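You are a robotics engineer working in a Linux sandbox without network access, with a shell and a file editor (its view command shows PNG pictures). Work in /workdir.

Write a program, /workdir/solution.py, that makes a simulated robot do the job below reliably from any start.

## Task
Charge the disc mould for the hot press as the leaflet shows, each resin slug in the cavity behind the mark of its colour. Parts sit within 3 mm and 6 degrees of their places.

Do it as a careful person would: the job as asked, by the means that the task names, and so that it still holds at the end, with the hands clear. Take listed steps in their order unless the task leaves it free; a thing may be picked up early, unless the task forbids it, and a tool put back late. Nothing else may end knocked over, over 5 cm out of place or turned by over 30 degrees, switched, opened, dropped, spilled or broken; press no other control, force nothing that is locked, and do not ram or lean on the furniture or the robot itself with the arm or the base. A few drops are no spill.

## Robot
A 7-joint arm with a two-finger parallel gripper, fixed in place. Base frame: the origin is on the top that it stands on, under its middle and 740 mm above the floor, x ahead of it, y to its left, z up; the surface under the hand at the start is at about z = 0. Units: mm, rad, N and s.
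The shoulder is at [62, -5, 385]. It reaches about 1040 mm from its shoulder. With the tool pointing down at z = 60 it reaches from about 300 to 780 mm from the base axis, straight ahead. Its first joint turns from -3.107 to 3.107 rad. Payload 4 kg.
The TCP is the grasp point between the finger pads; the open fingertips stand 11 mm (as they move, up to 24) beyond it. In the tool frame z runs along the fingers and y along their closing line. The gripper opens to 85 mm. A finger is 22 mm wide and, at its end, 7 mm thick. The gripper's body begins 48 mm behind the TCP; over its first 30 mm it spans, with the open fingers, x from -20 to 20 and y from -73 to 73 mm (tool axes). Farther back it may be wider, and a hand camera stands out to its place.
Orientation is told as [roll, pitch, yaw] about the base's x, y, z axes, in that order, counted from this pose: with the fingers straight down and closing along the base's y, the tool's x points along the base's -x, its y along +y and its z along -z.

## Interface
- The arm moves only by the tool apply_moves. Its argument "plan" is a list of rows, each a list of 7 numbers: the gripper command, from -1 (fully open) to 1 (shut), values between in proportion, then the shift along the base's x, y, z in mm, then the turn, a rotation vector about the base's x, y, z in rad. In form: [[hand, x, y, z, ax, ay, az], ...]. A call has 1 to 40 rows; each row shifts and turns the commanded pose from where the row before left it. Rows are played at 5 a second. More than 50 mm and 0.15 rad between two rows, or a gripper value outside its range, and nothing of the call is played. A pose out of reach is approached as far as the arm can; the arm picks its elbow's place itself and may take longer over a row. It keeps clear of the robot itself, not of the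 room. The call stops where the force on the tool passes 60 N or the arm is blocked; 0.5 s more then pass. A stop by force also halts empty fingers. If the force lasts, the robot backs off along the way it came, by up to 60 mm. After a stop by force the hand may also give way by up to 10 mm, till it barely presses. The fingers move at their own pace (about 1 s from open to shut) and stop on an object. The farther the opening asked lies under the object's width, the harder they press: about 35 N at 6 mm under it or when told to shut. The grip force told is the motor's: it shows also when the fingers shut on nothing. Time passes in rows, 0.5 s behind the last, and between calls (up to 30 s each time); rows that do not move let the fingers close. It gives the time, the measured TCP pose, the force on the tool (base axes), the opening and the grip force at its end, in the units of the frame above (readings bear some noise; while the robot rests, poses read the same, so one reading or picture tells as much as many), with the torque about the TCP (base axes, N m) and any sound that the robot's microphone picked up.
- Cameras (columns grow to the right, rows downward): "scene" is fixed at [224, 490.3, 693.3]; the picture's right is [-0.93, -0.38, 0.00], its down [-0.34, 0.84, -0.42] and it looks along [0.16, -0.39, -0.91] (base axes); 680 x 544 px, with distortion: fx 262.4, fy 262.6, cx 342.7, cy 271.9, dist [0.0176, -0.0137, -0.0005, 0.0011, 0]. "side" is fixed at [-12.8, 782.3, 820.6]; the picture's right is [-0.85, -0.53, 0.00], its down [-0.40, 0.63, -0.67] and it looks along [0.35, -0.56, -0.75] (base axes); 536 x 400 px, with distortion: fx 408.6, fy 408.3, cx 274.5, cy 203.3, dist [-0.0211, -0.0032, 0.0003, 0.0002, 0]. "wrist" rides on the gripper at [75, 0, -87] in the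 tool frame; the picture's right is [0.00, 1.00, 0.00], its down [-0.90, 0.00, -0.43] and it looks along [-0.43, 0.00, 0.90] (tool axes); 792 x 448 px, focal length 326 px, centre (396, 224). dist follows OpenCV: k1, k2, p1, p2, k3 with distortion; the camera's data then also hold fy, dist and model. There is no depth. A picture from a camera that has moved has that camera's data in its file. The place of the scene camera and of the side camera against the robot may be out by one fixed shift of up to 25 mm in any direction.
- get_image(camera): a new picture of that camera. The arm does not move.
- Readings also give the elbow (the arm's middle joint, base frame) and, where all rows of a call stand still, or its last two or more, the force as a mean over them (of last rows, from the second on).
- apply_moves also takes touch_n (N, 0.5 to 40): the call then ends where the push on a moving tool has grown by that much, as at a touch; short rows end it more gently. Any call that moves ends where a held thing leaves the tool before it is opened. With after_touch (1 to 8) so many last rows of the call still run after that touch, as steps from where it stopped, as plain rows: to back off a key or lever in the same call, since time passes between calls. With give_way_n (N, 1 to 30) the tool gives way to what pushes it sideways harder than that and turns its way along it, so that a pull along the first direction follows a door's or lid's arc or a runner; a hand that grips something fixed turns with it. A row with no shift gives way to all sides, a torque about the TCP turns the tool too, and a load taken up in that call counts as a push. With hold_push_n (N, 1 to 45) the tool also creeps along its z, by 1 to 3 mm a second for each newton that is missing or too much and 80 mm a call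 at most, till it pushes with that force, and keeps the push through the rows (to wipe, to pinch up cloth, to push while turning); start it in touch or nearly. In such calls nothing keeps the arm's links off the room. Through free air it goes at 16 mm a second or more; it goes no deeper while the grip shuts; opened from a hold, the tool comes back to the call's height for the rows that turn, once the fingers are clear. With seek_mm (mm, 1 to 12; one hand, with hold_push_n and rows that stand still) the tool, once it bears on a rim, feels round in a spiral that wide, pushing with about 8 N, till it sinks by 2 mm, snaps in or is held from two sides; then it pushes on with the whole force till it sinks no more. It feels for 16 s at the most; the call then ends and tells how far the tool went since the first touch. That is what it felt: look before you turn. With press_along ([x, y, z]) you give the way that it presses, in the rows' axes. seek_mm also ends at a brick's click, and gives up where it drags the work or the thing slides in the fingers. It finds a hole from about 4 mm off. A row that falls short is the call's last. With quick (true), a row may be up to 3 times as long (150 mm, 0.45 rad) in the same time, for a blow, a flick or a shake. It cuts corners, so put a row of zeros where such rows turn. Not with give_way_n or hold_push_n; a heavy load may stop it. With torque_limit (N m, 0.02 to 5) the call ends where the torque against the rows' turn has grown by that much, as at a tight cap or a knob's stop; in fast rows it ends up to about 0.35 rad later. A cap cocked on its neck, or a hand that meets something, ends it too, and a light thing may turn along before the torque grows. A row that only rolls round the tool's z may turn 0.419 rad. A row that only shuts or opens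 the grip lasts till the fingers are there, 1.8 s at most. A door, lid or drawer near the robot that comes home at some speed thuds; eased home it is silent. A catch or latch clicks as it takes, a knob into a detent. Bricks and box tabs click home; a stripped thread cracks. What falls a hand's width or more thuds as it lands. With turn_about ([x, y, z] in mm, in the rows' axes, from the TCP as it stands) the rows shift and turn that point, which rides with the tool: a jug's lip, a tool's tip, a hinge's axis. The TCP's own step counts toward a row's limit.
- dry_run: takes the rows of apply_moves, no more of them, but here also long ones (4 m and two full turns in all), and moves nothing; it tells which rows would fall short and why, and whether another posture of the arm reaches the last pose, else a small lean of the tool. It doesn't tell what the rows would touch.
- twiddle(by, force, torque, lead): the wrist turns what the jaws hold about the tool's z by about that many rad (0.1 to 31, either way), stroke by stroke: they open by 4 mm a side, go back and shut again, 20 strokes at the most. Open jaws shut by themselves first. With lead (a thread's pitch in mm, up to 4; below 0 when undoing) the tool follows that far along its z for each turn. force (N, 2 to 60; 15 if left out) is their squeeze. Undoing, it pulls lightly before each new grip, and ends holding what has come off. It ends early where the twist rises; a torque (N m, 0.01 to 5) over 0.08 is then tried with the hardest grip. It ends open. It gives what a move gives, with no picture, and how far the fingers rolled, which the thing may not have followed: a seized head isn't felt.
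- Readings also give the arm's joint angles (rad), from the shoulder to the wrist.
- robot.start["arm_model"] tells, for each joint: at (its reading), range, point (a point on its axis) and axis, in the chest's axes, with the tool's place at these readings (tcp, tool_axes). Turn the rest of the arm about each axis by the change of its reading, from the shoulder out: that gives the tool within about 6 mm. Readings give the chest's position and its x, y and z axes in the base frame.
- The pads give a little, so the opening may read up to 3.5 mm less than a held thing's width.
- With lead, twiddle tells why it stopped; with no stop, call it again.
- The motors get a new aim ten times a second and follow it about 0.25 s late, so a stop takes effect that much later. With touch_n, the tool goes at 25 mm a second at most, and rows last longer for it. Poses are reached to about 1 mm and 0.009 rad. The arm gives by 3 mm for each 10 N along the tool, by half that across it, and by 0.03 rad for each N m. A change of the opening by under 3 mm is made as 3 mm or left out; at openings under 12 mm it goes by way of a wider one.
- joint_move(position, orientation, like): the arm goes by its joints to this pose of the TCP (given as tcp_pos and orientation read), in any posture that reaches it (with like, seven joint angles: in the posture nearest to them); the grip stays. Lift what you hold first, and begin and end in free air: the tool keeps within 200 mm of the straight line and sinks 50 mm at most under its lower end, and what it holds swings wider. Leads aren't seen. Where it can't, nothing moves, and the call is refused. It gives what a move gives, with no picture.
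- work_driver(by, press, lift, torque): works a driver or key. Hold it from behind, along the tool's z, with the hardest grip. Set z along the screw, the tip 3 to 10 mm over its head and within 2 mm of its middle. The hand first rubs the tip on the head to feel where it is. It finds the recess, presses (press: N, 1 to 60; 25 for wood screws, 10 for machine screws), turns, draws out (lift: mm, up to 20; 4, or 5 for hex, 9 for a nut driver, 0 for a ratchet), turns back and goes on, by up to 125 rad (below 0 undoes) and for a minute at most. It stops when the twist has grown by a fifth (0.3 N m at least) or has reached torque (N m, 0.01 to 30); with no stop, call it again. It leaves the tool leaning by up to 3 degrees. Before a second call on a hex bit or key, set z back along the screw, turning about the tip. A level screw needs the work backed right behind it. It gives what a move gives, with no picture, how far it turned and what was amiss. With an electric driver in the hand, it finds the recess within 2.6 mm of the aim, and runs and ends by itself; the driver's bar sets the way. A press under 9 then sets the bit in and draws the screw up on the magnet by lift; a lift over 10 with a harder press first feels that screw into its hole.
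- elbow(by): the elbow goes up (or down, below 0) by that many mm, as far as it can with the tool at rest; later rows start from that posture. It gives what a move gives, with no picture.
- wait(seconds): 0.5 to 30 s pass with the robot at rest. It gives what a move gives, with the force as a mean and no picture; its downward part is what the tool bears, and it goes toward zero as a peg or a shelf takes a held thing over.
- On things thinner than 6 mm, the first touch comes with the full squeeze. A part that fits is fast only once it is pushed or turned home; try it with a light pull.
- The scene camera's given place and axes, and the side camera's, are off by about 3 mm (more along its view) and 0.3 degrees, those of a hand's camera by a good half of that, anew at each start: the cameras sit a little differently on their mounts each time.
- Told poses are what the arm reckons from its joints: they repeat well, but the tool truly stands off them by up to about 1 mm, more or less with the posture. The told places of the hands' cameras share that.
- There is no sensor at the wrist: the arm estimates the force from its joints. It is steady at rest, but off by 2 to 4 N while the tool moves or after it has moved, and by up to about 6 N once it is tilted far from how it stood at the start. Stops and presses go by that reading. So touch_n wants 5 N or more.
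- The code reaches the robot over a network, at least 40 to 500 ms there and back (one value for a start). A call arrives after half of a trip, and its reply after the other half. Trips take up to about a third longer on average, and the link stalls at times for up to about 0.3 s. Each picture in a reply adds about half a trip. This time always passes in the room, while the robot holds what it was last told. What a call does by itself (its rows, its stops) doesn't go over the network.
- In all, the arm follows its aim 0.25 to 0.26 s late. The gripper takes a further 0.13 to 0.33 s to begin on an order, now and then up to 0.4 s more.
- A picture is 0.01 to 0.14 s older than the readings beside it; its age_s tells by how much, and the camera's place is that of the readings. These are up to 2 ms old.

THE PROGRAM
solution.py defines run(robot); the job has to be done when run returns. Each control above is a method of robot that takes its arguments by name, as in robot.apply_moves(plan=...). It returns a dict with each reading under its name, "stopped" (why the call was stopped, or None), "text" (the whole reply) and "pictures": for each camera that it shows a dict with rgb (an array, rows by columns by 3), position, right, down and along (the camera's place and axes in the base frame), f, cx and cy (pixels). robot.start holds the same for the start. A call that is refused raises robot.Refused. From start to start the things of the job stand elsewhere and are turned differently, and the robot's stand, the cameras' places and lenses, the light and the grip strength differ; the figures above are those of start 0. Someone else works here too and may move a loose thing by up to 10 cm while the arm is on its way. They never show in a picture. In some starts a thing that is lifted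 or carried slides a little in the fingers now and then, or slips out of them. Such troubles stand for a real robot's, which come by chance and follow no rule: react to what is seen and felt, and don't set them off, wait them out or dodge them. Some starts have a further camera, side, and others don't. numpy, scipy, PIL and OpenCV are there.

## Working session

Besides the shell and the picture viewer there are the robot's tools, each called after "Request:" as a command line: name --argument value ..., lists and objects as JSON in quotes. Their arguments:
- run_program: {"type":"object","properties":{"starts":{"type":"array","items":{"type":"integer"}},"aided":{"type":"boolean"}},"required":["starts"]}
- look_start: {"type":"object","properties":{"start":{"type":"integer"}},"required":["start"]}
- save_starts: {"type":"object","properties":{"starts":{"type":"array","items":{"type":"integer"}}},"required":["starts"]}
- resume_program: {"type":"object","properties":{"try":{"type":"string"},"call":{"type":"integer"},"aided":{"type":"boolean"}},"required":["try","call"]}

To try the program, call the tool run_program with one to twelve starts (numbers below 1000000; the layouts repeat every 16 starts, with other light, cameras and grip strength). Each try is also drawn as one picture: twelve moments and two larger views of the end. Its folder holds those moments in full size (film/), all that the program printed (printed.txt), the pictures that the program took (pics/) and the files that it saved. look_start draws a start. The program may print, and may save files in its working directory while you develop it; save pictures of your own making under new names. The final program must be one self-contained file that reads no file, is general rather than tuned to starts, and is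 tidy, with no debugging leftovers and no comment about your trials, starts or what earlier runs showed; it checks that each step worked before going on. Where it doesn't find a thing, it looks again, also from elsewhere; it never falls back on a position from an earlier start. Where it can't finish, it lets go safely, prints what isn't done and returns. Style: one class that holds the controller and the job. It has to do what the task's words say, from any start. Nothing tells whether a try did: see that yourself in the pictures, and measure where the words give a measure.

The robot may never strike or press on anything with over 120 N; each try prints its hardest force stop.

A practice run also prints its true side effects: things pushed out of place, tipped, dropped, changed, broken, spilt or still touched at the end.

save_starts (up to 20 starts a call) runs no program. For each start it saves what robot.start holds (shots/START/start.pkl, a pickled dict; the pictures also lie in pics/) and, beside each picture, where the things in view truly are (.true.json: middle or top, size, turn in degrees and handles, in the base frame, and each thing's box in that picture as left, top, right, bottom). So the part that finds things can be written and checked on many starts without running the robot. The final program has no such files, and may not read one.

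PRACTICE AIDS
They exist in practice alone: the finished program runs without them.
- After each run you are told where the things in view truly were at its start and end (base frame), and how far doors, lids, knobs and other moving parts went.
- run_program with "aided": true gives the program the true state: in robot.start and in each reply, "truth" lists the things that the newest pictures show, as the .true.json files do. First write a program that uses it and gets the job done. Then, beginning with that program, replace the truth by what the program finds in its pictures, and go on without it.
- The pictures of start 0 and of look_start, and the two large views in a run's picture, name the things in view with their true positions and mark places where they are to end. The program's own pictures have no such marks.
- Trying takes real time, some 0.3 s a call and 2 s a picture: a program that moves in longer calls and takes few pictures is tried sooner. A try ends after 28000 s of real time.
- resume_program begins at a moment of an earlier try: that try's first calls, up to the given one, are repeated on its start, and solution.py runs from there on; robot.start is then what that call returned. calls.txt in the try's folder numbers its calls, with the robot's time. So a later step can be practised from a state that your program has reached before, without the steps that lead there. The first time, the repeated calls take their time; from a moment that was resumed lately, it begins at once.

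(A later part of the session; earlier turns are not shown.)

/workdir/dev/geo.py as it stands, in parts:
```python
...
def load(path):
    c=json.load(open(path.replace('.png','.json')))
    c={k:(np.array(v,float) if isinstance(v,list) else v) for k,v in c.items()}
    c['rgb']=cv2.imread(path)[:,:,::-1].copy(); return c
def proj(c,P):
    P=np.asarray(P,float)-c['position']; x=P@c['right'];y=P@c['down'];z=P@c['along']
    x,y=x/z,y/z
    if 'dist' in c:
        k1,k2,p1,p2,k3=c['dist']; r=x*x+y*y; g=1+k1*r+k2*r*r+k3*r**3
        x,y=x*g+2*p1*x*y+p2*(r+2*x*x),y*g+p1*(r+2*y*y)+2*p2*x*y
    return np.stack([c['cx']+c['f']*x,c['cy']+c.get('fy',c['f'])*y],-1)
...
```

View /tmp/a.png

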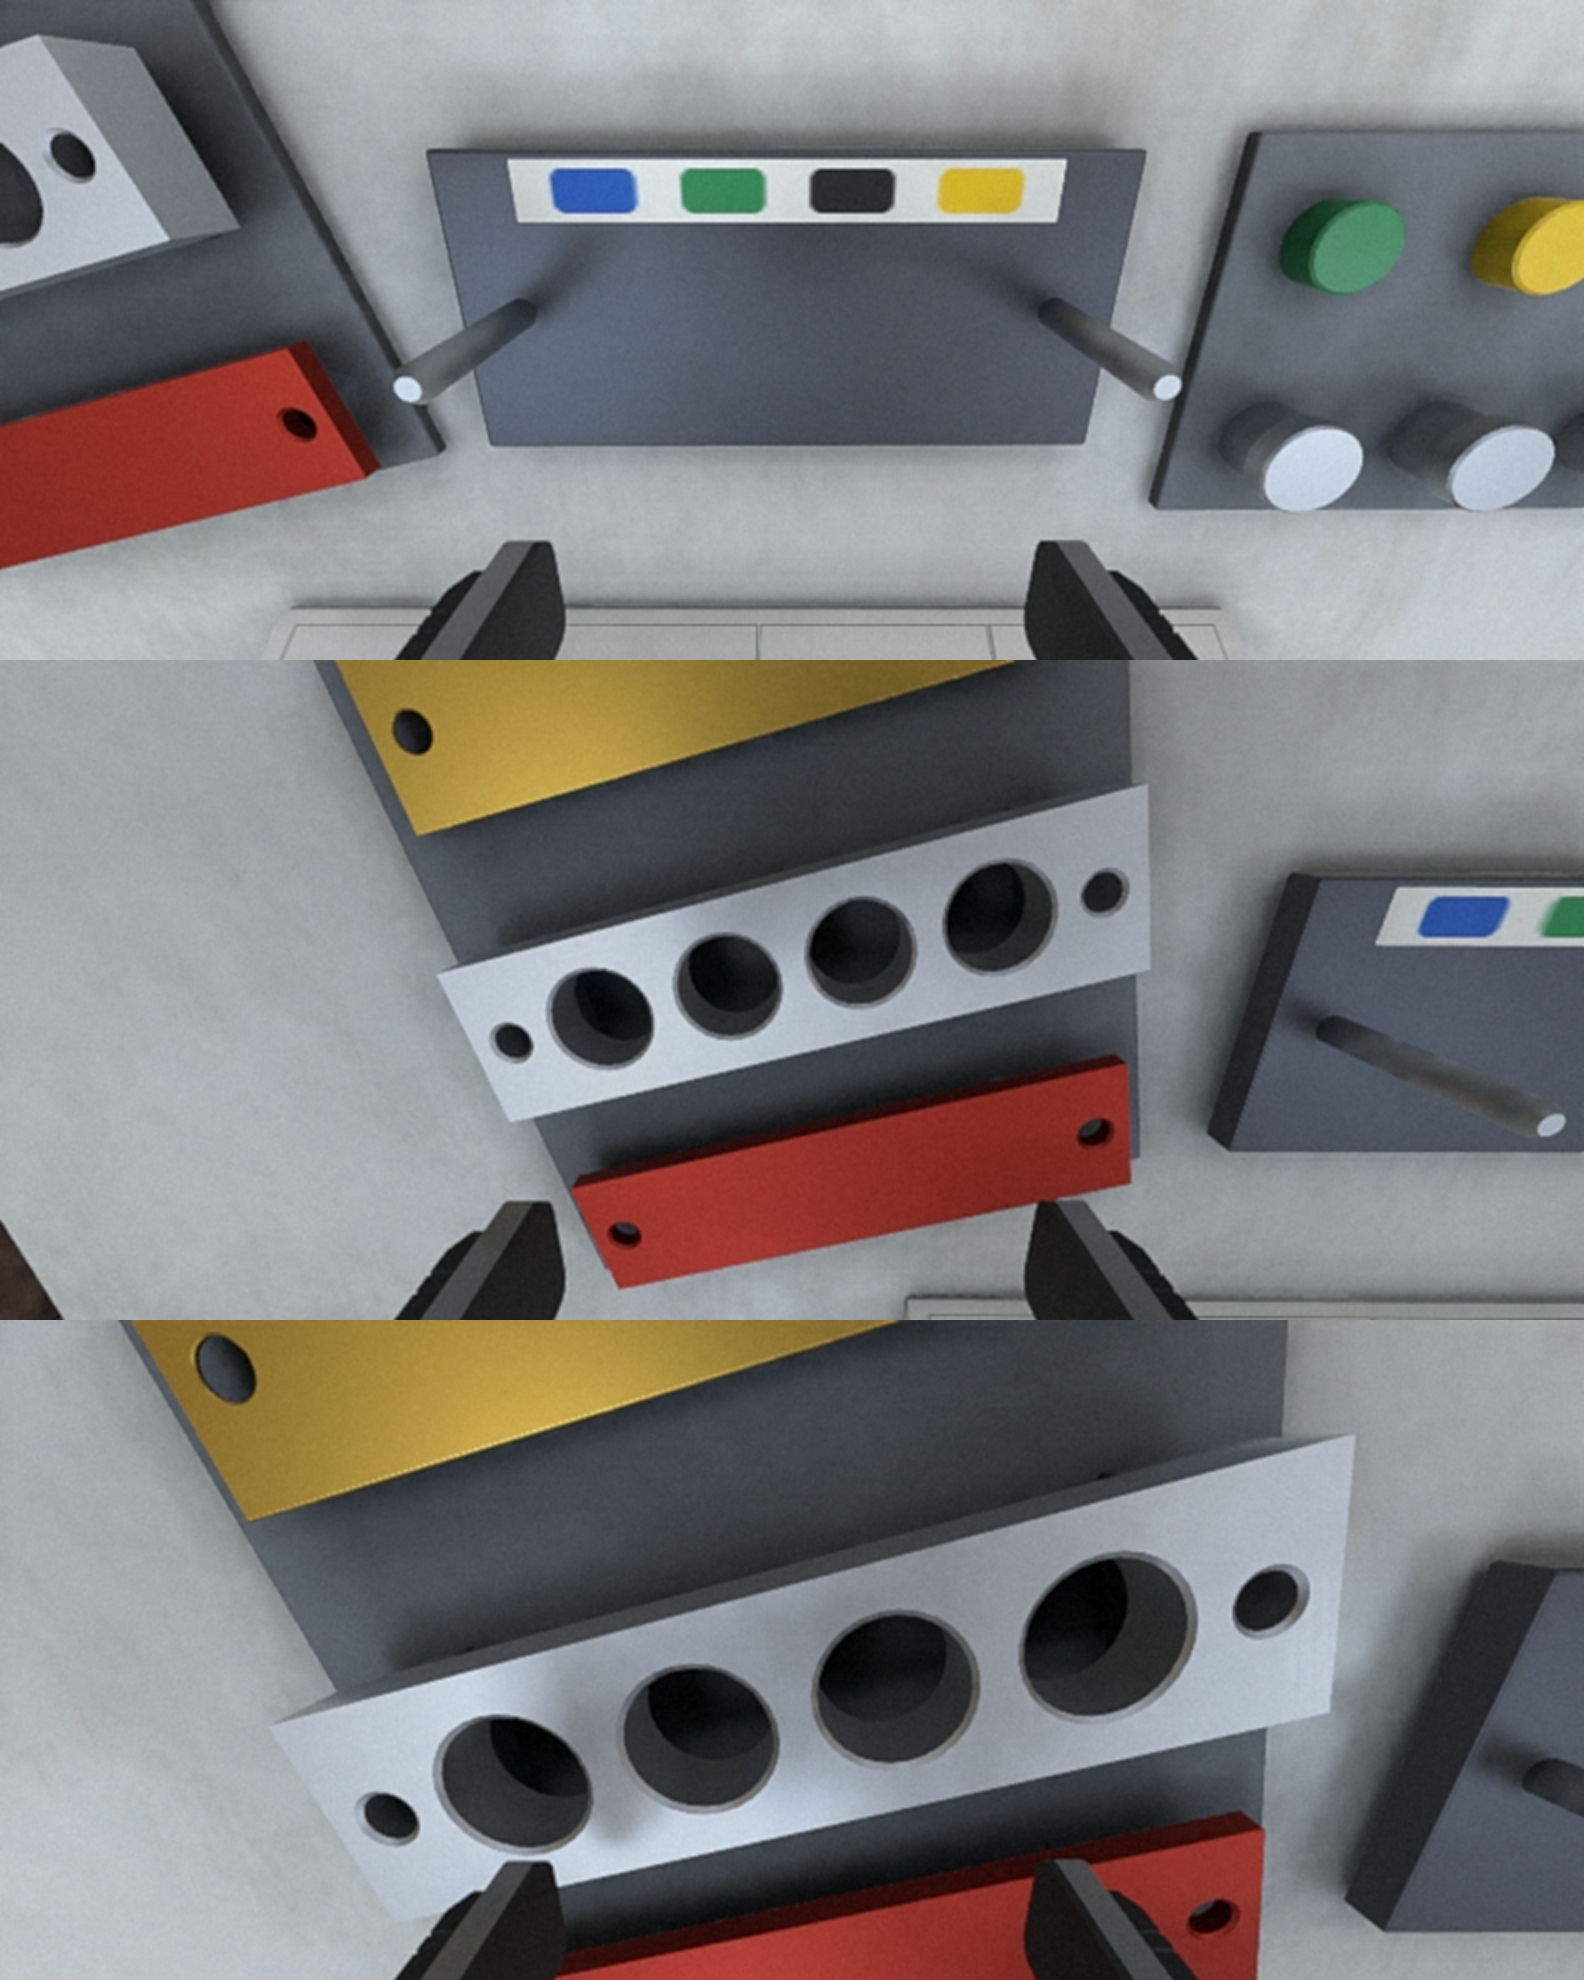

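```bash
mkdir -p /workdir/dev/src; cd /workdir/dev/src; cat > a_head.py <<'E'
"""Charge the disc mould: liner, cavity block, four slugs, four punches, pressure plate.

Everything is found by fitting edge models of the parts to pictures of the wrist camera.
Grips and routes are chosen by checking a model of the hand against the things found.
Lengths are in mm, angles in rad, poses are 4 x 4 matrices in the robot's base frame.
"""
from functools import lru_cache
from itertools import product
from types import SimpleNamespace as Item

import cv2
import numpy as np
from numpy.linalg import inv, norm
from scipy.spatial.transform import Rotation

UP = np.array([0.0, 0.0, 1.0])
TOOL_DOWN = np.diag([-1.0, 1.0, -1.0])  # the tool's axes at orientation (0, 0, 0)

PINS = (-89.0, 89.0)                    # along the bolster, from its middle
CAVITIES = (-60.0, -20.0, 20.0, 60.0)
BOLSTER_HEIGHT = 20.0
PIN_HEIGHT = 72.0                       # above the bolster
MARKS_ROW = -39.0                       # across the bolster, from the line of the pins
RACK_HEIGHT = 20.0                      # of the feet that the plates wait on
HEIGHT = {"liner": 2.0, "block": 26.0, "plate": 10.0, "slug": 16.0, "punch": 30.0}
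WIDTH = {"liner": 50.0, "block": 50.0, "plate": 50.0, "slug": 29.0, "punch": 34.0}
ROUND = ("slug", "punch")

# How far a fit may shift (x, y, z) and turn (about x, y, z) a thing from where it was believed.
LEVEL = (8, 8, 0.05, 0.001, 0.001, 0.1)
RESTING = (8, 8, 1.5, 0.02, 0.02, 0.1)
ANYHOW = (8, 8, 6, 0.4, 0.4, 0.4)
IN_HAND = (6, 0.5, 2, 0.01, 0.15, 0.01)  # in the tool's axes


class MouldCharger:
E
cat > b_geo.py <<'E'
    # ------------------------------------------------------------------ geometry

    @staticmethod
    def frame(place=(0, 0, 0), turn=(0, 0, 0)):
        pose = np.eye(4)
        pose[:3, :3] = cv2.Rodrigues(np.array(turn, float))[0]
        pose[:3, 3] = place
        return pose

    @staticmethod
    def apply(pose, points):
        return np.asarray(points, float) @ pose[:3, :3].T + pose[:3, 3]

    @staticmethod
    def change(start, end):
        """The shift and the turn (base axes) that lead from one pose to another."""
        turn = Rotation.from_matrix(end[:3, :3] @ start[:3, :3].T).as_rotvec()
        return np.r_[end[:3, 3] - start[:3, 3], turn]

    @classmethod
    def moved(cls, pose, shift, turn=(0, 0, 0)):
        """The pose shifted, and turned about its own origin, in base axes."""
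        result = cls.frame(turn=turn) @ pose
        result[:3, 3] = pose[:3, 3] + shift
        return result

    @staticmethod
    def solid(corners, normals):
        """A convex body, kept as the slabs that enclose its corners."""
        corners, normals = np.array(corners, float), np.array(normals, float)
        span = corners @ normals.T
        return Item(corners=corners, normals=normals, low=span.min(0), high=span.max(0))

    @classmethod
    def box(cls, xs, ys, zs):
        return cls.solid(list(product(xs, ys, zs)), np.eye(3))

    @classmethod
    def drum(cls, radius, zs, x=0.0, y=0.0):
        around = [np.array([np.cos(a), np.sin(a), 0]) for a in np.arange(16) * np.pi / 8]
        return cls.solid([radius * way + (x, y, z) for way in around for z in zs], around[:8] + [UP])

    @staticmethod
    def line(start, end, spacing=5.0):
        """Edge samples: place, direction, and how far the edge is sunk below the surface."""
        start, end = np.array(start, float), np.array(end, float)
        count = max(2, int(norm(end - start) / spacing))
        way = (end - start) / norm(end - start)
        return [[*(start + (end - start) * (i + 0.5) / count), *way, 0] for i in range(count)]

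    @staticmethod
    def circle(radius, z, x=0.0, sunk=0.0):
        count = max(10, int(2.2 * radius))
        return [[x + radius * np.cos(a), radius * np.sin(a), z - sunk, -np.sin(a), np.cos(a), 0, sunk]
                for a in np.arange(count) * 2 * np.pi / count]

    @classmethod
    def rectangle(cls, length, width, z, x=0.0, y=0.0):
        corners = [(x + i * length / 2, y + j * width / 2, z) for i, j in ((1, 1), (-1, 1), (-1, -1), (1, -1))]
        return [sample for i in range(4) for sample in cls.line(corners[i - 1], corners[i])]

    @classmethod
    def model(cls, kind, pose=None):
        """A thing with its bodies and its visible edges. Parts have their origin in their middle,
        boards on their top face; x runs along whatever is long, z along whatever is round."""
        top = HEIGHT.get(kind, 0.0) / 2
        walls, edges = [], []
        if kind == "bolster":
            solids = [cls.box((-110, 110), (-50, 50), (-BOLSTER_HEIGHT, 0))]
            solids += [cls.drum(5, (0, PIN_HEIGHT), x) for x in PINS]
            edges = cls.rectangle(220, 100, 0) + cls.rectangle(172, 19, 0, y=MARKS_ROW)
            edges += [sample for x in PINS for sample in cls.circle(3.15, PIN_HEIGHT, x)]
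        elif kind == "tray":
            solids, edges = [cls.box((-130, 130), (-70, 70), (-8, 0))], cls.rectangle(260, 140, 0)
        elif kind == "rack":
            solids, edges = [cls.box((-115, 115), (-117.5, 117.5), (-8, 0))], cls.rectangle(230, 235, 0)
            solids += [cls.box((x - 5, x + 5), (y - 22, y + 22), (0, RACK_HEIGHT - 8))
                       for x in (-80, 80) for y in (-87, 0, 87)]
        elif kind == "leaflet":
            corners = [(x, y, z) for x in (-210, 210) for y, z in ((-100, 0), (-100, 4), (49, 266), (97, 0))]
            solids = [cls.solid(corners, [(1, 0, 0), (0, 1, 0), UP, (0, -0.869, 0.494)])]
            rows = ((-96.5, 10), (-31, 125), (34, 238))
            edges = [sample for row in rows for sample in cls.line((-200, *row), (200, *row), 12)]
            edges += [sample for x in range(-200, 201, 100) for sample in cls.line((x, *rows[0]), (x, *rows[2]), 12)]
        elif kind == "stand":
            solids = [cls.box((-85, 120), (-125, 215), (60, 100)), cls.drum(105, (0, 66)),
                      cls.drum(50, (100, 440), 60), cls.drum(45, (100, 900), -60, 170)]
        elif kind in ROUND:
            walls = [(14.5, -top, top)] if kind == "slug" else [(14.5, -top, 5), (17, 5, top)]
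            solids = [cls.drum(radius, (low, high)) for radius, low, high in walls]
            edges = cls.circle(14.2, -top + 0.3) + cls.circle(walls[-1][0] - 0.3, top - 0.3)
            edges += cls.circle(17, 5) if kind == "punch" else []
        else:
            solids, edges = [cls.box((-101, 101), (-25, 25), (-top, top))], cls.rectangle(202, 50, top)
            sunk = 0 if kind == "liner" else 1
            edges += [sample for x in PINS for sample in cls.circle(5.5, top, x, sunk)]
            if kind == "block":
                edges += [sample for x in CAVITIES for sample in cls.circle(15, top, x, sunk)]
        corners = np.vstack([body.corners for body in solids])
        return Item(kind=kind, pose=pose, solids=solids, corners=corners, size=norm(corners, axis=1).max(),
                    walls=walls, edges=np.array(edges, float), top=top, cavity=None, seated=False)

    @staticmethod
    def fingertip(opening):
        """How far the fingertips stand beyond the TCP; the fingers swing on links."""
        return np.sqrt(57.5 ** 2 - (opening / 2 - 5.5) ** 2) - 33

    @classmethod
    @lru_cache(maxsize=None)
    def hand(cls, opening):
        """Points on the hand's pieces in the tool's axes; the pieces that the camera sees come first."""
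        def piece(xs, quad, spacing, radius=np.inf):
            a, b, c, d = np.array(quad, float)
            counts = [int(length / spacing) + 2 for length in (xs[1] - xs[0], norm(b - a), norm(d - a))]
            grid = np.array(list(product(*(np.linspace(0, 1, count) for count in counts))))
            s, t, u = grid[((grid == 0) | (grid == 1)).any(1)].T[:, :, None]
            points = np.c_[xs[0] + s * (xs[1] - xs[0]), (a + t * (b - a)) * (1 - u) + (d + t * (c - d)) * u]
            points[:, :2] /= np.maximum(1, norm(points[:, :2], axis=1, keepdims=True) / radius)
            return points

        def slab(xs, half, near, far, spacing, radius=np.inf):
            return piece(xs, [(-half, near), (half, near), (half, far), (-half, far)], spacing, radius)

        y, z = opening / 2, cls.fingertip(opening)
        finger = [piece((-11, 11), [(y, z), (y + 7.5, z), (y + 8, z - 38), (y, z - 38)], 5),
                  piece((-13.5, 13.5), [(y + 8, z - 18), (y + 33, z - 49), (y + 26, z - 58), (y + 2, z - 48)], 7),
                  piece((-13.5, 13.5), [(y + 33, z - 49), (70, -78), (54, -86), (y + 19, z - 54)], 9),
                  piece((-19.5, 19.5), [(y + 1, z - 41), (y + 14, z - 46), (20, -80), (6, -75)], 7)]
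        return finger + [points * (1, -1, 1) for points in finger] + [
            slab((-20, 20), 37.5, -48, -78, 7), slab((-42, 42), 42, -78, -150, 9, 42),
            slab((60, 100), 18, -84, -120, 8), slab((40, 82), 47, -145, -185, 12),
            slab((-62, -40), 20, -95, -140, 10), slab((-48, 48), 48, -150, -360, 20, 48)]

    def present(self, *but):
        return [thing for thing in self.things
                if thing.pose is not None and not any(thing is other for other in but)]

    def gap(self, points, things, enough=30.0):
        """The least distance from the points to the things, as far as it is under `enough`."""
        least = enough
        for thing in things:
            local = (points - thing.pose[:3, 3]) @ thing.pose[:3, :3]
            local = local[((local > thing.corners.min(0) - least) & (local < thing.corners.max(0) + least)).all(1)]
            for body in thing.solids if len(local) else ():
                along = local @ body.normals.T
                least = min(least, np.maximum(along - body.high, body.low - along).max(1).min())
        return least

    def first_hit(self, starts, ends, things, inset=0.0):
        """For each stretch from a start to an end, the fraction at which it meets a thing (1: nowhere)."""
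        ends = np.asarray(ends, float)
        starts = np.broadcast_to(starts, ends.shape)
        ways, first = ends - starts, np.ones(len(ends))
        for thing in things:
            offsets = starts - thing.pose[:3, 3]
            nearest = np.clip(-(offsets * ways).sum(1) / (ways * ways).sum(1), 0, 1)
            near = np.flatnonzero(norm(offsets + nearest[:, None] * ways, axis=1) < thing.size)
            for body in thing.solids if len(near) else ():
                normals = thing.pose[:3, :3] @ body.normals.T
                at, rate = offsets[near] @ normals, ways[near] @ normals + 1e-9
                low, high = (body.low + inset - at) / rate, (body.high - inset - at) / rate
                enter, leave = np.minimum(low, high).max(1), np.maximum(low, high).min(1)
                first[near] = np.minimum(first[near], np.where((enter < leave) & (leave > 0), enter, 1))
        return first

    def ground(self, places, *but):
        """The height of whatever would bear a thing set down at these places."""
        below = np.atleast_2d(places)[:, :3] * (1, 1, 0)
        return 300 * (1 - self.first_hit(below + 300 * UP, below, self.present(*but)))

E
cat > c_see.py <<'E'
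    # ------------------------------------------------------------------ seeing

    @staticmethod
    def edge_field(image, faint):
        """Edge directions as doubled angles, of length near 1 for edges well above `faint`."""
        across, down = (cv2.Sobel(image, cv2.CV_32F, dx, 1 - dx, scale=1 / 8) for dx in (1, 0))
        xx, yy, xy = (cv2.transform(a * b, np.full((1, 3), 1 / 3))
                      for a, b in ((across, across), (down, down), (across, down)))
        return np.dstack([xx - yy, 2 * xy]) / (xx + yy + np.float32(faint ** 2))[..., None]

    @staticmethod
    def sample(image, pixels):
        pixels = np.asarray(pixels, np.float32)
        return cv2.remap(image, pixels[..., 0], pixels[..., 1], cv2.INTER_LINEAR)

    def make_view(self, picture, opening):
        """A picture made ready for measuring: the table scaled to white, and the hand masked out."""
        image = cv2.GaussianBlur(picture["rgb"].astype(np.float32), (0, 0), 0.8)
        pixels = image[::4, ::4].reshape(-1, 3)
        bright = pixels[np.argsort(pixels.sum(1))[int(0.7 * len(pixels)):int(0.92 * len(pixels))]]
        image /= np.median(bright, axis=0)
        faint = max(0.008, 6 * np.median(np.abs(np.diff(image[::3, :, 1], axis=1))))
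        told = np.eye(4)
        told[:3] = np.array([picture[key] for key in ("right", "down", "along", "position")], float).T
        view = Item(image=image, faint=faint, field=self.edge_field(image, faint), told=told,
                    f=picture["f"], centre=np.array([picture["cx"], picture["cy"]], float),
                    clear=np.zeros(image.shape[:2], np.uint8))
        view.clear[3:-3, 3:-3] = 1
        for points in self.hand(round(opening))[:9]:
            self.blank(view, view.clear, self.apply(self.tool, points), 4)
        return view

    def camera(self, view):
        return view.told @ self.mount

    def project(self, view, points):
        local = self.apply(inv(self.camera(view)), points)
        return view.f * local[..., :2] / np.maximum(local[..., 2:], 1) + view.centre

    def blank(self, view, mask, points, rim):
        """Clears the mask where the convex body of these points shows."""
        points = points[self.apply(inv(self.camera(view)), points)[:, 2] > 15]
        if len(points) > 2:
            hull = cv2.convexHull(np.rint(self.project(view, points)).astype(np.int32))
            cv2.fillConvexPoly(mask, hull, 0)
            cv2.polylines(mask, [hull], True, 0, 2 * rim)

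    def shows(self, view, points, things=None):
        """Which of these points are in the picture and not hidden."""
        seen = self.sample(view.clear, self.project(view, points)[None])[0] > 0
        things = self.present() if things is None else things
        seen[seen] = self.first_hit(self.camera(view)[:3, 3], points[seen], things, 0.6) >= 1
        return seen

    def visible_edges(self, thing, view):
        """The thing's edge samples that this view shows, with the outlines of its round walls."""
        eye = self.apply(inv(thing.pose), self.camera(view)[:3, 3])
        edges = [thing.edges]
        for (radius, low, high), side in product(thing.walls, (-1, 1)):
            if norm(eye[:2]) > radius + 0.25 * abs(eye[2]):
                angle = np.arctan2(eye[1], eye[0]) + side * np.arccos(radius / norm(eye[:2]))
                x, y = radius * np.cos(angle), radius * np.sin(angle)
                edges.append(self.line((x, y, low), (x, y, high), 3))
        edges = np.vstack(edges)
        probes = self.apply(thing.pose, edges[:, :3] + edges[:, 6:] * UP)
        return edges[self.shows(view, probes, self.present(thing) + [thing])]

    def trace(self, pose, edges, view):
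        """Edge samples in the room, their pixels, and the edges' normals in the picture."""
        points = self.apply(pose, edges[:, :3])
        pixels = self.project(view, points)
        way = self.project(view, points + 0.1 * edges[:, 3:6] @ pose[:3, :3].T) - pixels
        return points, pixels, way[:, ::-1] * (1, -1) / (norm(way, axis=1, keepdims=True) + 1e-12)

    def evidence(self, thing, views, shifts=((0, 0, 0),)):
        """How much of the thing's outline the pictures bear out (for each shift), and out of how much."""
        total, count = np.zeros(len(shifts)), 0
        for view in views:
            edges = self.visible_edges(thing, view)
            if len(edges):
                points, _, normals = self.trace(thing.pose, edges, view)
                field = self.sample(view.field, self.project(view, points + np.array(shifts)[:, None]))
                across, down = normals.T
                total += field[..., 0] @ (across ** 2 - down ** 2) + field[..., 1] @ (2 * across * down)
                count += len(edges)
        return total, count

    def match(self, thing, views):
        total, count = self.evidence(thing, views)
        return total[0] / max(count, 15)

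    def misfit(self, thing, edges, view, reach):
        """Pixel distances from the model's edges to the picture's, their weights, and their
        derivatives by a shift and turn of the thing and of the camera on its mount."""
        camera = self.camera(view)
        points, pixels, normals = self.trace(thing.pose, edges, view)
        local = self.apply(inv(camera), points)
        scale = view.f / local[:, 2:]
        span = np.maximum(reach * scale, 1.5)
        steps = np.arange(-np.ceil(span.max()) - 1, np.ceil(span.max()) + 1.1, 0.5)
        probes = pixels[:, None] + steps[:, None] * normals[:, None]
        along = (normals[:, ::-1] * (1, -1))[:, None]
        profile = sum(self.sample(view.image, probes + offset * along) for offset in (-1, 0, 1)) / 3
        slope = norm(profile[:, 2:] - profile[:, :-2], axis=2) / np.sqrt(3)
        before, peak, after = slope[:, :-2], slope[:, 1:-1], slope[:, 2:]
        merit = (peak >= before) * (peak > after) * np.sqrt(peak) * np.exp(-(steps[2:-2] / span) ** 2)
        best = np.arange(len(edges)), merit.argmax(1)
        before, peak, after = before[best], peak[best], after[best]
        error = steps[2:-2][best[1]] + np.clip(0.25 * (after - before) / (2 * peak - before - after + 1e-9), -1, 1)
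        weight = (merit[best] > 0) * peak ** 2 / (peak ** 2 + view.faint ** 2) / (1 + (2.5 * error / span[:, 0]) ** 2) ** 2
        by_local = scale * np.c_[normals, -(normals * local[:, :2]).sum(1) / local[:, 2]]
        by_shift = by_local @ camera[:3, :3].T
        return (error, weight, np.c_[by_shift, np.cross(points - thing.pose[:3, 3], by_shift)],
                -np.c_[by_local, np.cross(local, by_local)])

    def fit(self, things, views, sway, reach=5.0, axes=np.eye(3), calibrate=False):
        """Moves the things, and if asked the camera on its mount, till the edges fit the pictures."""
        believed = [thing.pose for thing in things]
        axes = np.kron(np.eye(2), axes)
        stiffness = axes @ np.diag(np.array(sway, float) ** -2) @ axes.T
        mount_stiffness = np.diag(np.repeat([2.0, 0.004], 3) ** -2) * (1 if calibrate else 1e12)
        for step, width in enumerate(np.geomspace(reach, 1.0, 8)):
            if step % 3 == 0:
                sights = [(i, view, self.visible_edges(thing, view)) for i, thing in enumerate(things) for view in views]
            normal = np.kron(np.eye(len(things) + 1), stiffness)
            normal[-6:, -6:] = mount_stiffness
            pull = np.concatenate([stiffness @ self.change(thing.pose, pose) for thing, pose in zip(things, believed)]
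                                  + [calibrate * mount_stiffness @ self.change(self.mount, np.eye(4))])
            for i, view, edges in sights:
                if len(edges):
                    error, weight, by_thing, by_mount = self.misfit(things[i], edges, view, width)
                    slopes, index = np.c_[by_thing, by_mount], np.r_[6 * i:6 * i + 6, -6:0]
                    normal[np.ix_(index, index)] += slopes.T * weight @ slopes
                    pull[index] += slopes.T @ (weight * error)
            updates = np.linalg.solve(normal, pull).reshape(-1, 2, 3)
            for thing, update in zip(things, updates):
                thing.pose = self.moved(thing.pose, *update)
            self.mount = self.mount @ self.frame(*updates[-1])

    def colour(self, points, views, things=None):
        """The middling colour of these points in the views that show them, or None."""
        seen = [self.sample(view.image, self.project(view, points)[None])[0][self.shows(view, points, things)]
                for view in views]
        return np.median(np.vstack(seen), axis=0) if sum(map(len, seen)) > 2 else None

    def own_colour(self, thing, views):
        if thing.kind in ROUND:
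            spots = [(x, y, z) for x, y in product((-6, 0, 6), repeat=2) for z in (-thing.top, thing.top)]
            spots += [(x, y, 0) for x, y, *_ in self.circle(14.5, 0)[::4]]
        else:
            spots = [(x, y, thing.top) for x in range(-80, 81, 20) for y in (-20, 20)]
        return self.colour(self.apply(thing.pose, spots), views, self.present(thing) + [thing])

    def top_view(self, views, masks, height, corner, shape):
        """The edges that the views agree on at a height, as a map of 2 mm squares."""
        squares = np.array([[2.0, 0, corner[0]], [0, 2.0, corner[1]], [0, 0, height], [0, 0, 1]])
        total, count = np.zeros((*shape[::-1], 2), np.float32), np.zeros(shape[::-1], np.float32)
        for view, mask in zip(views, masks):
            lens = np.array([[view.f, 0, view.centre[0]], [0, view.f, view.centre[1]], [0, 0, 1]])
            warp = lens @ inv(self.camera(view))[:3] @ squares
            image, valid = (cv2.warpPerspective(layer, warp, shape, flags=cv2.INTER_LINEAR | cv2.WARP_INVERSE_MAP)
                            for layer in (view.image, mask))
            depth = warp[2, 0] * np.arange(shape[0]) + warp[2, 1] * np.arange(shape[1])[:, None] + warp[2, 2]
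            valid = np.float32(valid * (depth > 50) * np.clip(2.5 - depth / 300, 0, 1))
            total += self.edge_field(image, 2 * view.faint) * valid[..., None]
            count += valid
        return total / np.maximum(count, min(len(views), 1.5))[..., None]

    def candidates(self, outlines, heights, views, count):
        """The places where one of the level outlines shows best: (index of the outline, place)."""
        masks = [view.clear.copy() for view in views]
        for (view, mask), thing in product(zip(views, masks), self.present()):
            if thing.kind in ("stand", "leaflet") + ROUND:
                for body in thing.solids:
                    between = [body.corners * share + body.corners[::-1] * (1 - share) for share in (1, 0.8, 0.6)]
                    self.blank(view, mask, self.apply(thing.pose, np.vstack(between)), 3)
            else:
                for pixel in self.trace(thing.pose, self.visible_edges(thing, view), view)[1]:
                    cv2.circle(mask, tuple(int(round(value)) for value in pixel), 3, 0, -1)
        eyes = np.array([view.told[:2, 3] for view in views])
        corner = np.maximum(eyes.min(0) - 450, (-100, -900))
        shape = tuple(int(size) for size in (np.minimum(eyes.max(0) + 450, (900, 1000)) - corner) / 2)
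        half = int(np.abs(np.vstack(outlines)[:, :2]).max() / 2) + 2
        best, which = np.zeros(shape[::-1], np.float32), np.zeros(shape[::-1], int)
        for level, height in enumerate(heights):
            edges = cv2.copyMakeBorder(self.top_view(views, masks, height, corner, shape), *[half] * 4, cv2.BORDER_CONSTANT)
            for index, outline in enumerate(outlines):
                stencil = np.zeros((2 * half + 1, 2 * half + 1, 2), np.float32)
                x, y, _, dx, dy = outline.T[:5]
                cells = np.rint(y / 2).astype(int) + half, np.rint(x / 2).astype(int) + half
                np.add.at(stencil, cells, np.c_[dy * dy - dx * dx, -2 * dx * dy] / len(outline))
                score = cv2.matchTemplate(edges, cv2.GaussianBlur(stencil, (0, 0), 0.6), cv2.TM_CCORR)
                which[score > best] = level * len(outlines) + index
                best = np.maximum(best, score)
        for _ in range(count):
            _, score, _, (column, row) = cv2.minMaxLoc(best)
            if score < 0.12:
                return
            level, index = divmod(which[row, column], len(outlines))
            yield index, np.array([corner[0] + 2 * column, corner[1] + 2 * row, heights[level]])
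            cv2.circle(best, (column, row), 11, 0, -1)

    @staticmethod
    def plate_kind(colour):
        red, green, blue = colour / colour.max()
        return "block" if blue > 0.7 else "plate" if green < 0.55 else "liner"

    def find_flat(self, thing, views, heights, sway=RESTING):
        """Looks for a board or plate whose top is at one of these heights."""
        turns = np.radians(np.arange(0, 360 if thing.kind == "bolster" else 180, 3.0))
        face = thing.edges[np.abs(thing.edges[:, 2] - thing.top) < 2]
        spins = [self.frame(turn=turn * UP) for turn in turns]
        outlines = [np.c_[self.apply(spin, face[:, :3]), self.apply(spin, face[:, 3:6])] for spin in spins]
        trial, found, best = self.model(thing.kind), None, 0.5
        for index, place in self.candidates(outlines, heights, views, 5):
            trial.pose = self.frame(place - thing.top * UP, turns[index] * UP)
            self.fit([trial], views, sway, 6)
            colour, score = self.own_colour(trial, views), self.match(trial, views)
            if thing.kind in HEIGHT and (colour is None or self.plate_kind(colour) != thing.kind):
                continue
            if score > best:
                found, best = trial.pose, score
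        thing.pose = found

    def scan(self, thing, poses, shifts, views):
        """Puts the thing at that pose and shift which the pictures bear out best."""
        results = []
        for thing.pose in poses:
            total, count = self.evidence(thing, views, shifts)
            results.append((total.max() - 0.2 * count, self.moved(thing.pose, shifts[total.argmax()])))
        thing.pose = max(results, key=lambda result: result[0])[1]

    def find_leaflet(self, views):
        """The leaflet stands behind the bolster; it only matters as something to keep clear of."""
        behind = self.bolster.pose @ self.frame((0, 230, -BOLSTER_HEIGHT))
        shifts = np.array(list(product(range(-90, 91, 4), range(-90, 91, 4), [0])))
        self.scan(self.leaflet, [self.moved(behind, 0, np.radians(turn) * UP) for turn in range(-10, 11)], shifts, views)
        self.fit([self.leaflet], views, LEVEL)

    def mark_for(self, colour):
        """The cavity whose mark is most like this colour."""
        def shade(rgb):
            return np.r_[(rgb - rgb.mean()) / (rgb.max() + 0.15), 0.3 * rgb.mean()]
        return int(np.argmin([norm(shade(colour) - shade(mark)) for mark in self.marks]))

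    def identify(self, place, views):
        """The slug or punch, standing or lying, that explains best what shows at a place."""
        views = sorted((view for view in views if self.shows(view, place[None] + 5 * UP)[0]),
                       key=lambda view: norm(view.told[:3, 3] - place))[:4]
        shifts = np.array(list(product(np.arange(-10, 11, 2.0), np.arange(-10, 11, 2.0), [0])))
        base = place * (1, 1, 0) + self.ground(place)[0] * UP
        found, best = None, 0.0
        for kind, tilt in (("slug", 0), ("slug", 90), ("punch", 0), ("punch", 83), ("punch", 180)):
            trial, lying = self.model(kind), tilt % 180 > 0
            poses = [self.frame(base + (WIDTH[kind] / 2 - 1 if lying else trial.top) * UP, np.radians(heading) * UP)
                     @ self.frame(turn=(0, np.radians(tilt), 0)) for heading in range(0, 360 if lying else 1, 15)]
            self.scan(trial, poses, shifts, views)
            self.fit([trial], views, ANYHOW, 4)
            (total, count), colour = self.evidence(trial, views), self.own_colour(trial, views)
            if colour is None or self.gap(trial.pose[None, :3, 3], self.present()) < 5:
                continue
            steel = colour.min() > 0.7 * colour.max() and colour.mean() > 0.42
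            self.note(kind, tilt, trial, total, count, colour)
            if steel == (kind == "punch") and total[0] > 0.45 * max(count, 30) and total[0] - 0.25 * count > best:
                found, best = trial, total[0] - 0.25 * count
                found.cavity = self.mark_for(colour) if kind == "slug" else None
        return found

    def find_round(self, views, heights):
        """Looks for the slugs and punches whose places aren't known."""
        rings = [np.array(self.circle(WIDTH[kind] / 2, 0)) for kind in ROUND]
        for _, place in self.candidates(rings, heights, views, 20):
            lost = [part for part in self.parts if part.kind in ROUND and part.pose is None]
            if not lost:
                return
            if any(thing.kind in ROUND and norm(thing.pose[:2, 3] - place[:2]) < 25 for thing in self.present()):
                continue
            found = self.identify(place, views)
            for part in lost if found else ():
                if part.kind == found.kind and found.cavity in (None, part.cavity):
                    part.pose = found.pose
                    break

    def read_marks(self, views):
        spots = np.array([(x, MARKS_ROW + y, 0) for x in (-7, 0, 7) for y in (-2, 2)], float)
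        return [self.colour(self.apply(self.bolster.pose, spots + (x, 0, 0)), views) for x in CAVITIES]

E
cat > ../offline.py <<'E'
import sys,pickle,time,numpy as np,cv2
src=''.join(open('/workdir/dev/src/'+f).read() for f in ('a_head.py','b_geo.py','c_see.py'))
exec(src)
M=MouldCharger
def setup(n):
    d=pickle.load(open(f'/workdir/data/{n}.pkl','rb'))
    m=M.__new__(M); m.mount=np.eye(4); m.note=lambda *a:None
    m.bolster,m.tray,m.rack,m.leaflet=[M.model(k) for k in ('bolster','tray','rack','leaflet')]
    m.parts=[M.model(k) for k in ['liner','block']+['slug']*4+['punch']*4+['plate']]
    for i in range(8): m.parts[2+i].cavity=i%4
    m.things=[M.model('stand',np.eye(4)),m.bolster,m.tray,m.rack,m.leaflet]+m.parts
    views=[]
    for v in d['views']:
        m.tool=np.eye(4); m.tool[:3,:3]=Rotation.from_euler('xyz',v['ori']).as_matrix()@TOOL_DOWN; m.tool[:3,3]=v['tcp']
        views.append(m.make_view(v['pic'],v['width'])); views[-1].rgb=v['pic']['rgb']; views[-1].tag=v['tag']
    return m,views,d
def draw(m,view,things=None,k=2):
    im=cv2.resize((np.clip(view.image*200,0,255)).astype(np.uint8)[:,:,::-1],None,fx=k,fy=k,interpolation=cv2.INTER_CUBIC)
    im[cv2.resize(view.clear,None,fx=k,fy=k)==0,0]=160
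    for t in things or m.present():
        if len(t.edges)==0: continue
        e=m.visible_edges(t,view)
        for p in m.trace(t.pose,e,view)[1]: cv2.circle(im,(int(round((p[0]+.5)*k-.5)),int(round((p[1]+.5)*k-.5))),1,(255,0,255),-1)
    return im
def desc(t):
    if t.pose is None: return t.kind+' LOST'
    R=t.pose[:3,:3]
    return '%s %s yaw %.1f tilt %.1f'%(t.kind,np.round(t.pose[:3,3],1),np.degrees(np.arctan2(R[1,0],R[0,0])),np.degrees(np.arccos(np.clip(R[2,2],-1,1))))
def flats(m,V):
    m.find_flat(m.bolster,V,[BOLSTER_HEIGHT],LEVEL)
    P=[m.parts[1],m.parts[0],m.parts[-1]]
    for p in P: m.find_flat(p,V,[RACK_HEIGHT+HEIGHT[p.kind]],LEVEL)
    m.find_flat(m.tray,V,[8],LEVEL); m.find_flat(m.rack,V,[8],LEVEL)
    m.fit([t for t in [m.bolster,m.tray]+P if t.pose is not None],V,LEVEL,3,calibrate=True)
    m.find_leaflet(V)
    m.marks=m.read_marks(V)
if __name__=='__main__':
    for n in sys.argv[1:]:
        m,views,d=setup(int(n)); V=views[:8]; t0=time.time()
        flats(m,V); t1=time.time()
        m.find_round(V,[16,24,32,40]); t2=time.time()
        print(n,'time %.1f %.1f'%(t1-t0,t2-t1),'mount',np.round(m.change(np.eye(4),m.mount)*[1,1,1,57.3,57.3,57.3],2),'faint',np.round(V[0].faint,4))
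        for t in m.things[1:]: print('  ',desc(t), '%.2f'%m.match(t,V) if t.pose is not None else '')
        for t in d['truth']: print('     T',t['name'],t['centre'],t['yaw'],t['tilt'])
        cv2.imwrite('/tmp/a.png',np.vstack([np.hstack([draw(m,V[i],k=1) for i in (j,j+1)]) for j in (0,2,4,6)]))
E
cd /workdir; python dev/offline.py 16
```

```text
16 time 15.2 3.4 mount [ 2.25  0.53 -3.16  0.12  0.07 -0.  ] faint 0.0302
   bolster [331.  201.3  20. ] yaw -89.9 tilt 0.0 0.70
   tray [345.1 479.6   8. ] yaw 89.9 tilt 0.0 0.85
   rack [301.7 -74.    8. ] yaw 104.5 tilt 0.0 0.66
   leaflet [563.4 186.7  -0. ] yaw -90.0 tilt 0.0 0.42
   liner [219.1 -97.6  21. ] yaw 104.4 tilt 0.0 0.84
   block [303.  -76.1  33. ] yaw 104.4 tilt 0.0 0.93
   slug [308.7 446.6  16.9] yaw 4.0 tilt 3.5 0.88
   slug [308.9 578.4  17.1] yaw -0.3 tilt 1.6 0.79
   slug [308.8 381.3  17.2] yaw -0.1 tilt 2.7 0.65
   slug [322.  527.9  17.2] yaw -0.5 tilt 2.4 0.79
   punch [380.8 447.   23. ] yaw -7.8 tilt 0.7 0.65
   punch [381.  512.8  23.1] yaw -2.7 tilt 0.8 0.67
   punch [380.6 381.2  22.6] yaw -6.0 tilt 0.9 0.62
   punch [394.1 638.2  17.1] yaw 112.3 tilt 85.4 0.47
   plate [387.2 -54.4  25. ] yaw 104.4 tilt 0.0 0.85
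     T mould bolster [330.0, 200.0, 46.0] -90.0 0
     T brass liner plate [219.0, -98.0, 21.0] -76.0 0
     T cavity block [304.0, -76.0, 33.0] -76.0 0
     T pressure plate [388.0, -54.0, 25.0] -76.0 0
     T yellow resin slug [309.0, 447.0, 16.0] -90.0 0
     T mould punch [394.0, 639.0, 16.0] -27.0 83
     T black resin slug [309.0, 579.0, 16.0] -90.0 0
     T mould punch [381.0, 513.0, 23.0] -90.0 0
     T green resin slug [309.0, 381.0, 16.0] -90.0 0
     T mould punch [381.0, 447.0, 23.0] -90.0 0
     T blue resin slug [322.0, 528.0, 16.0] 129.0 0
     T mould punch [381.0, 381.0, 23.0] -90.0 0
     T disc mould leaflet [563.0, 186.0, 133.0] -90.0 0
     T plate board [304.0, -76.0, 10.0] -76.0 0
     T charge board [345.0, 480.0, 4.0] -90.0 0
     T yellow resin slug [351.0, 420.0, 16.0] -91.0 0
```

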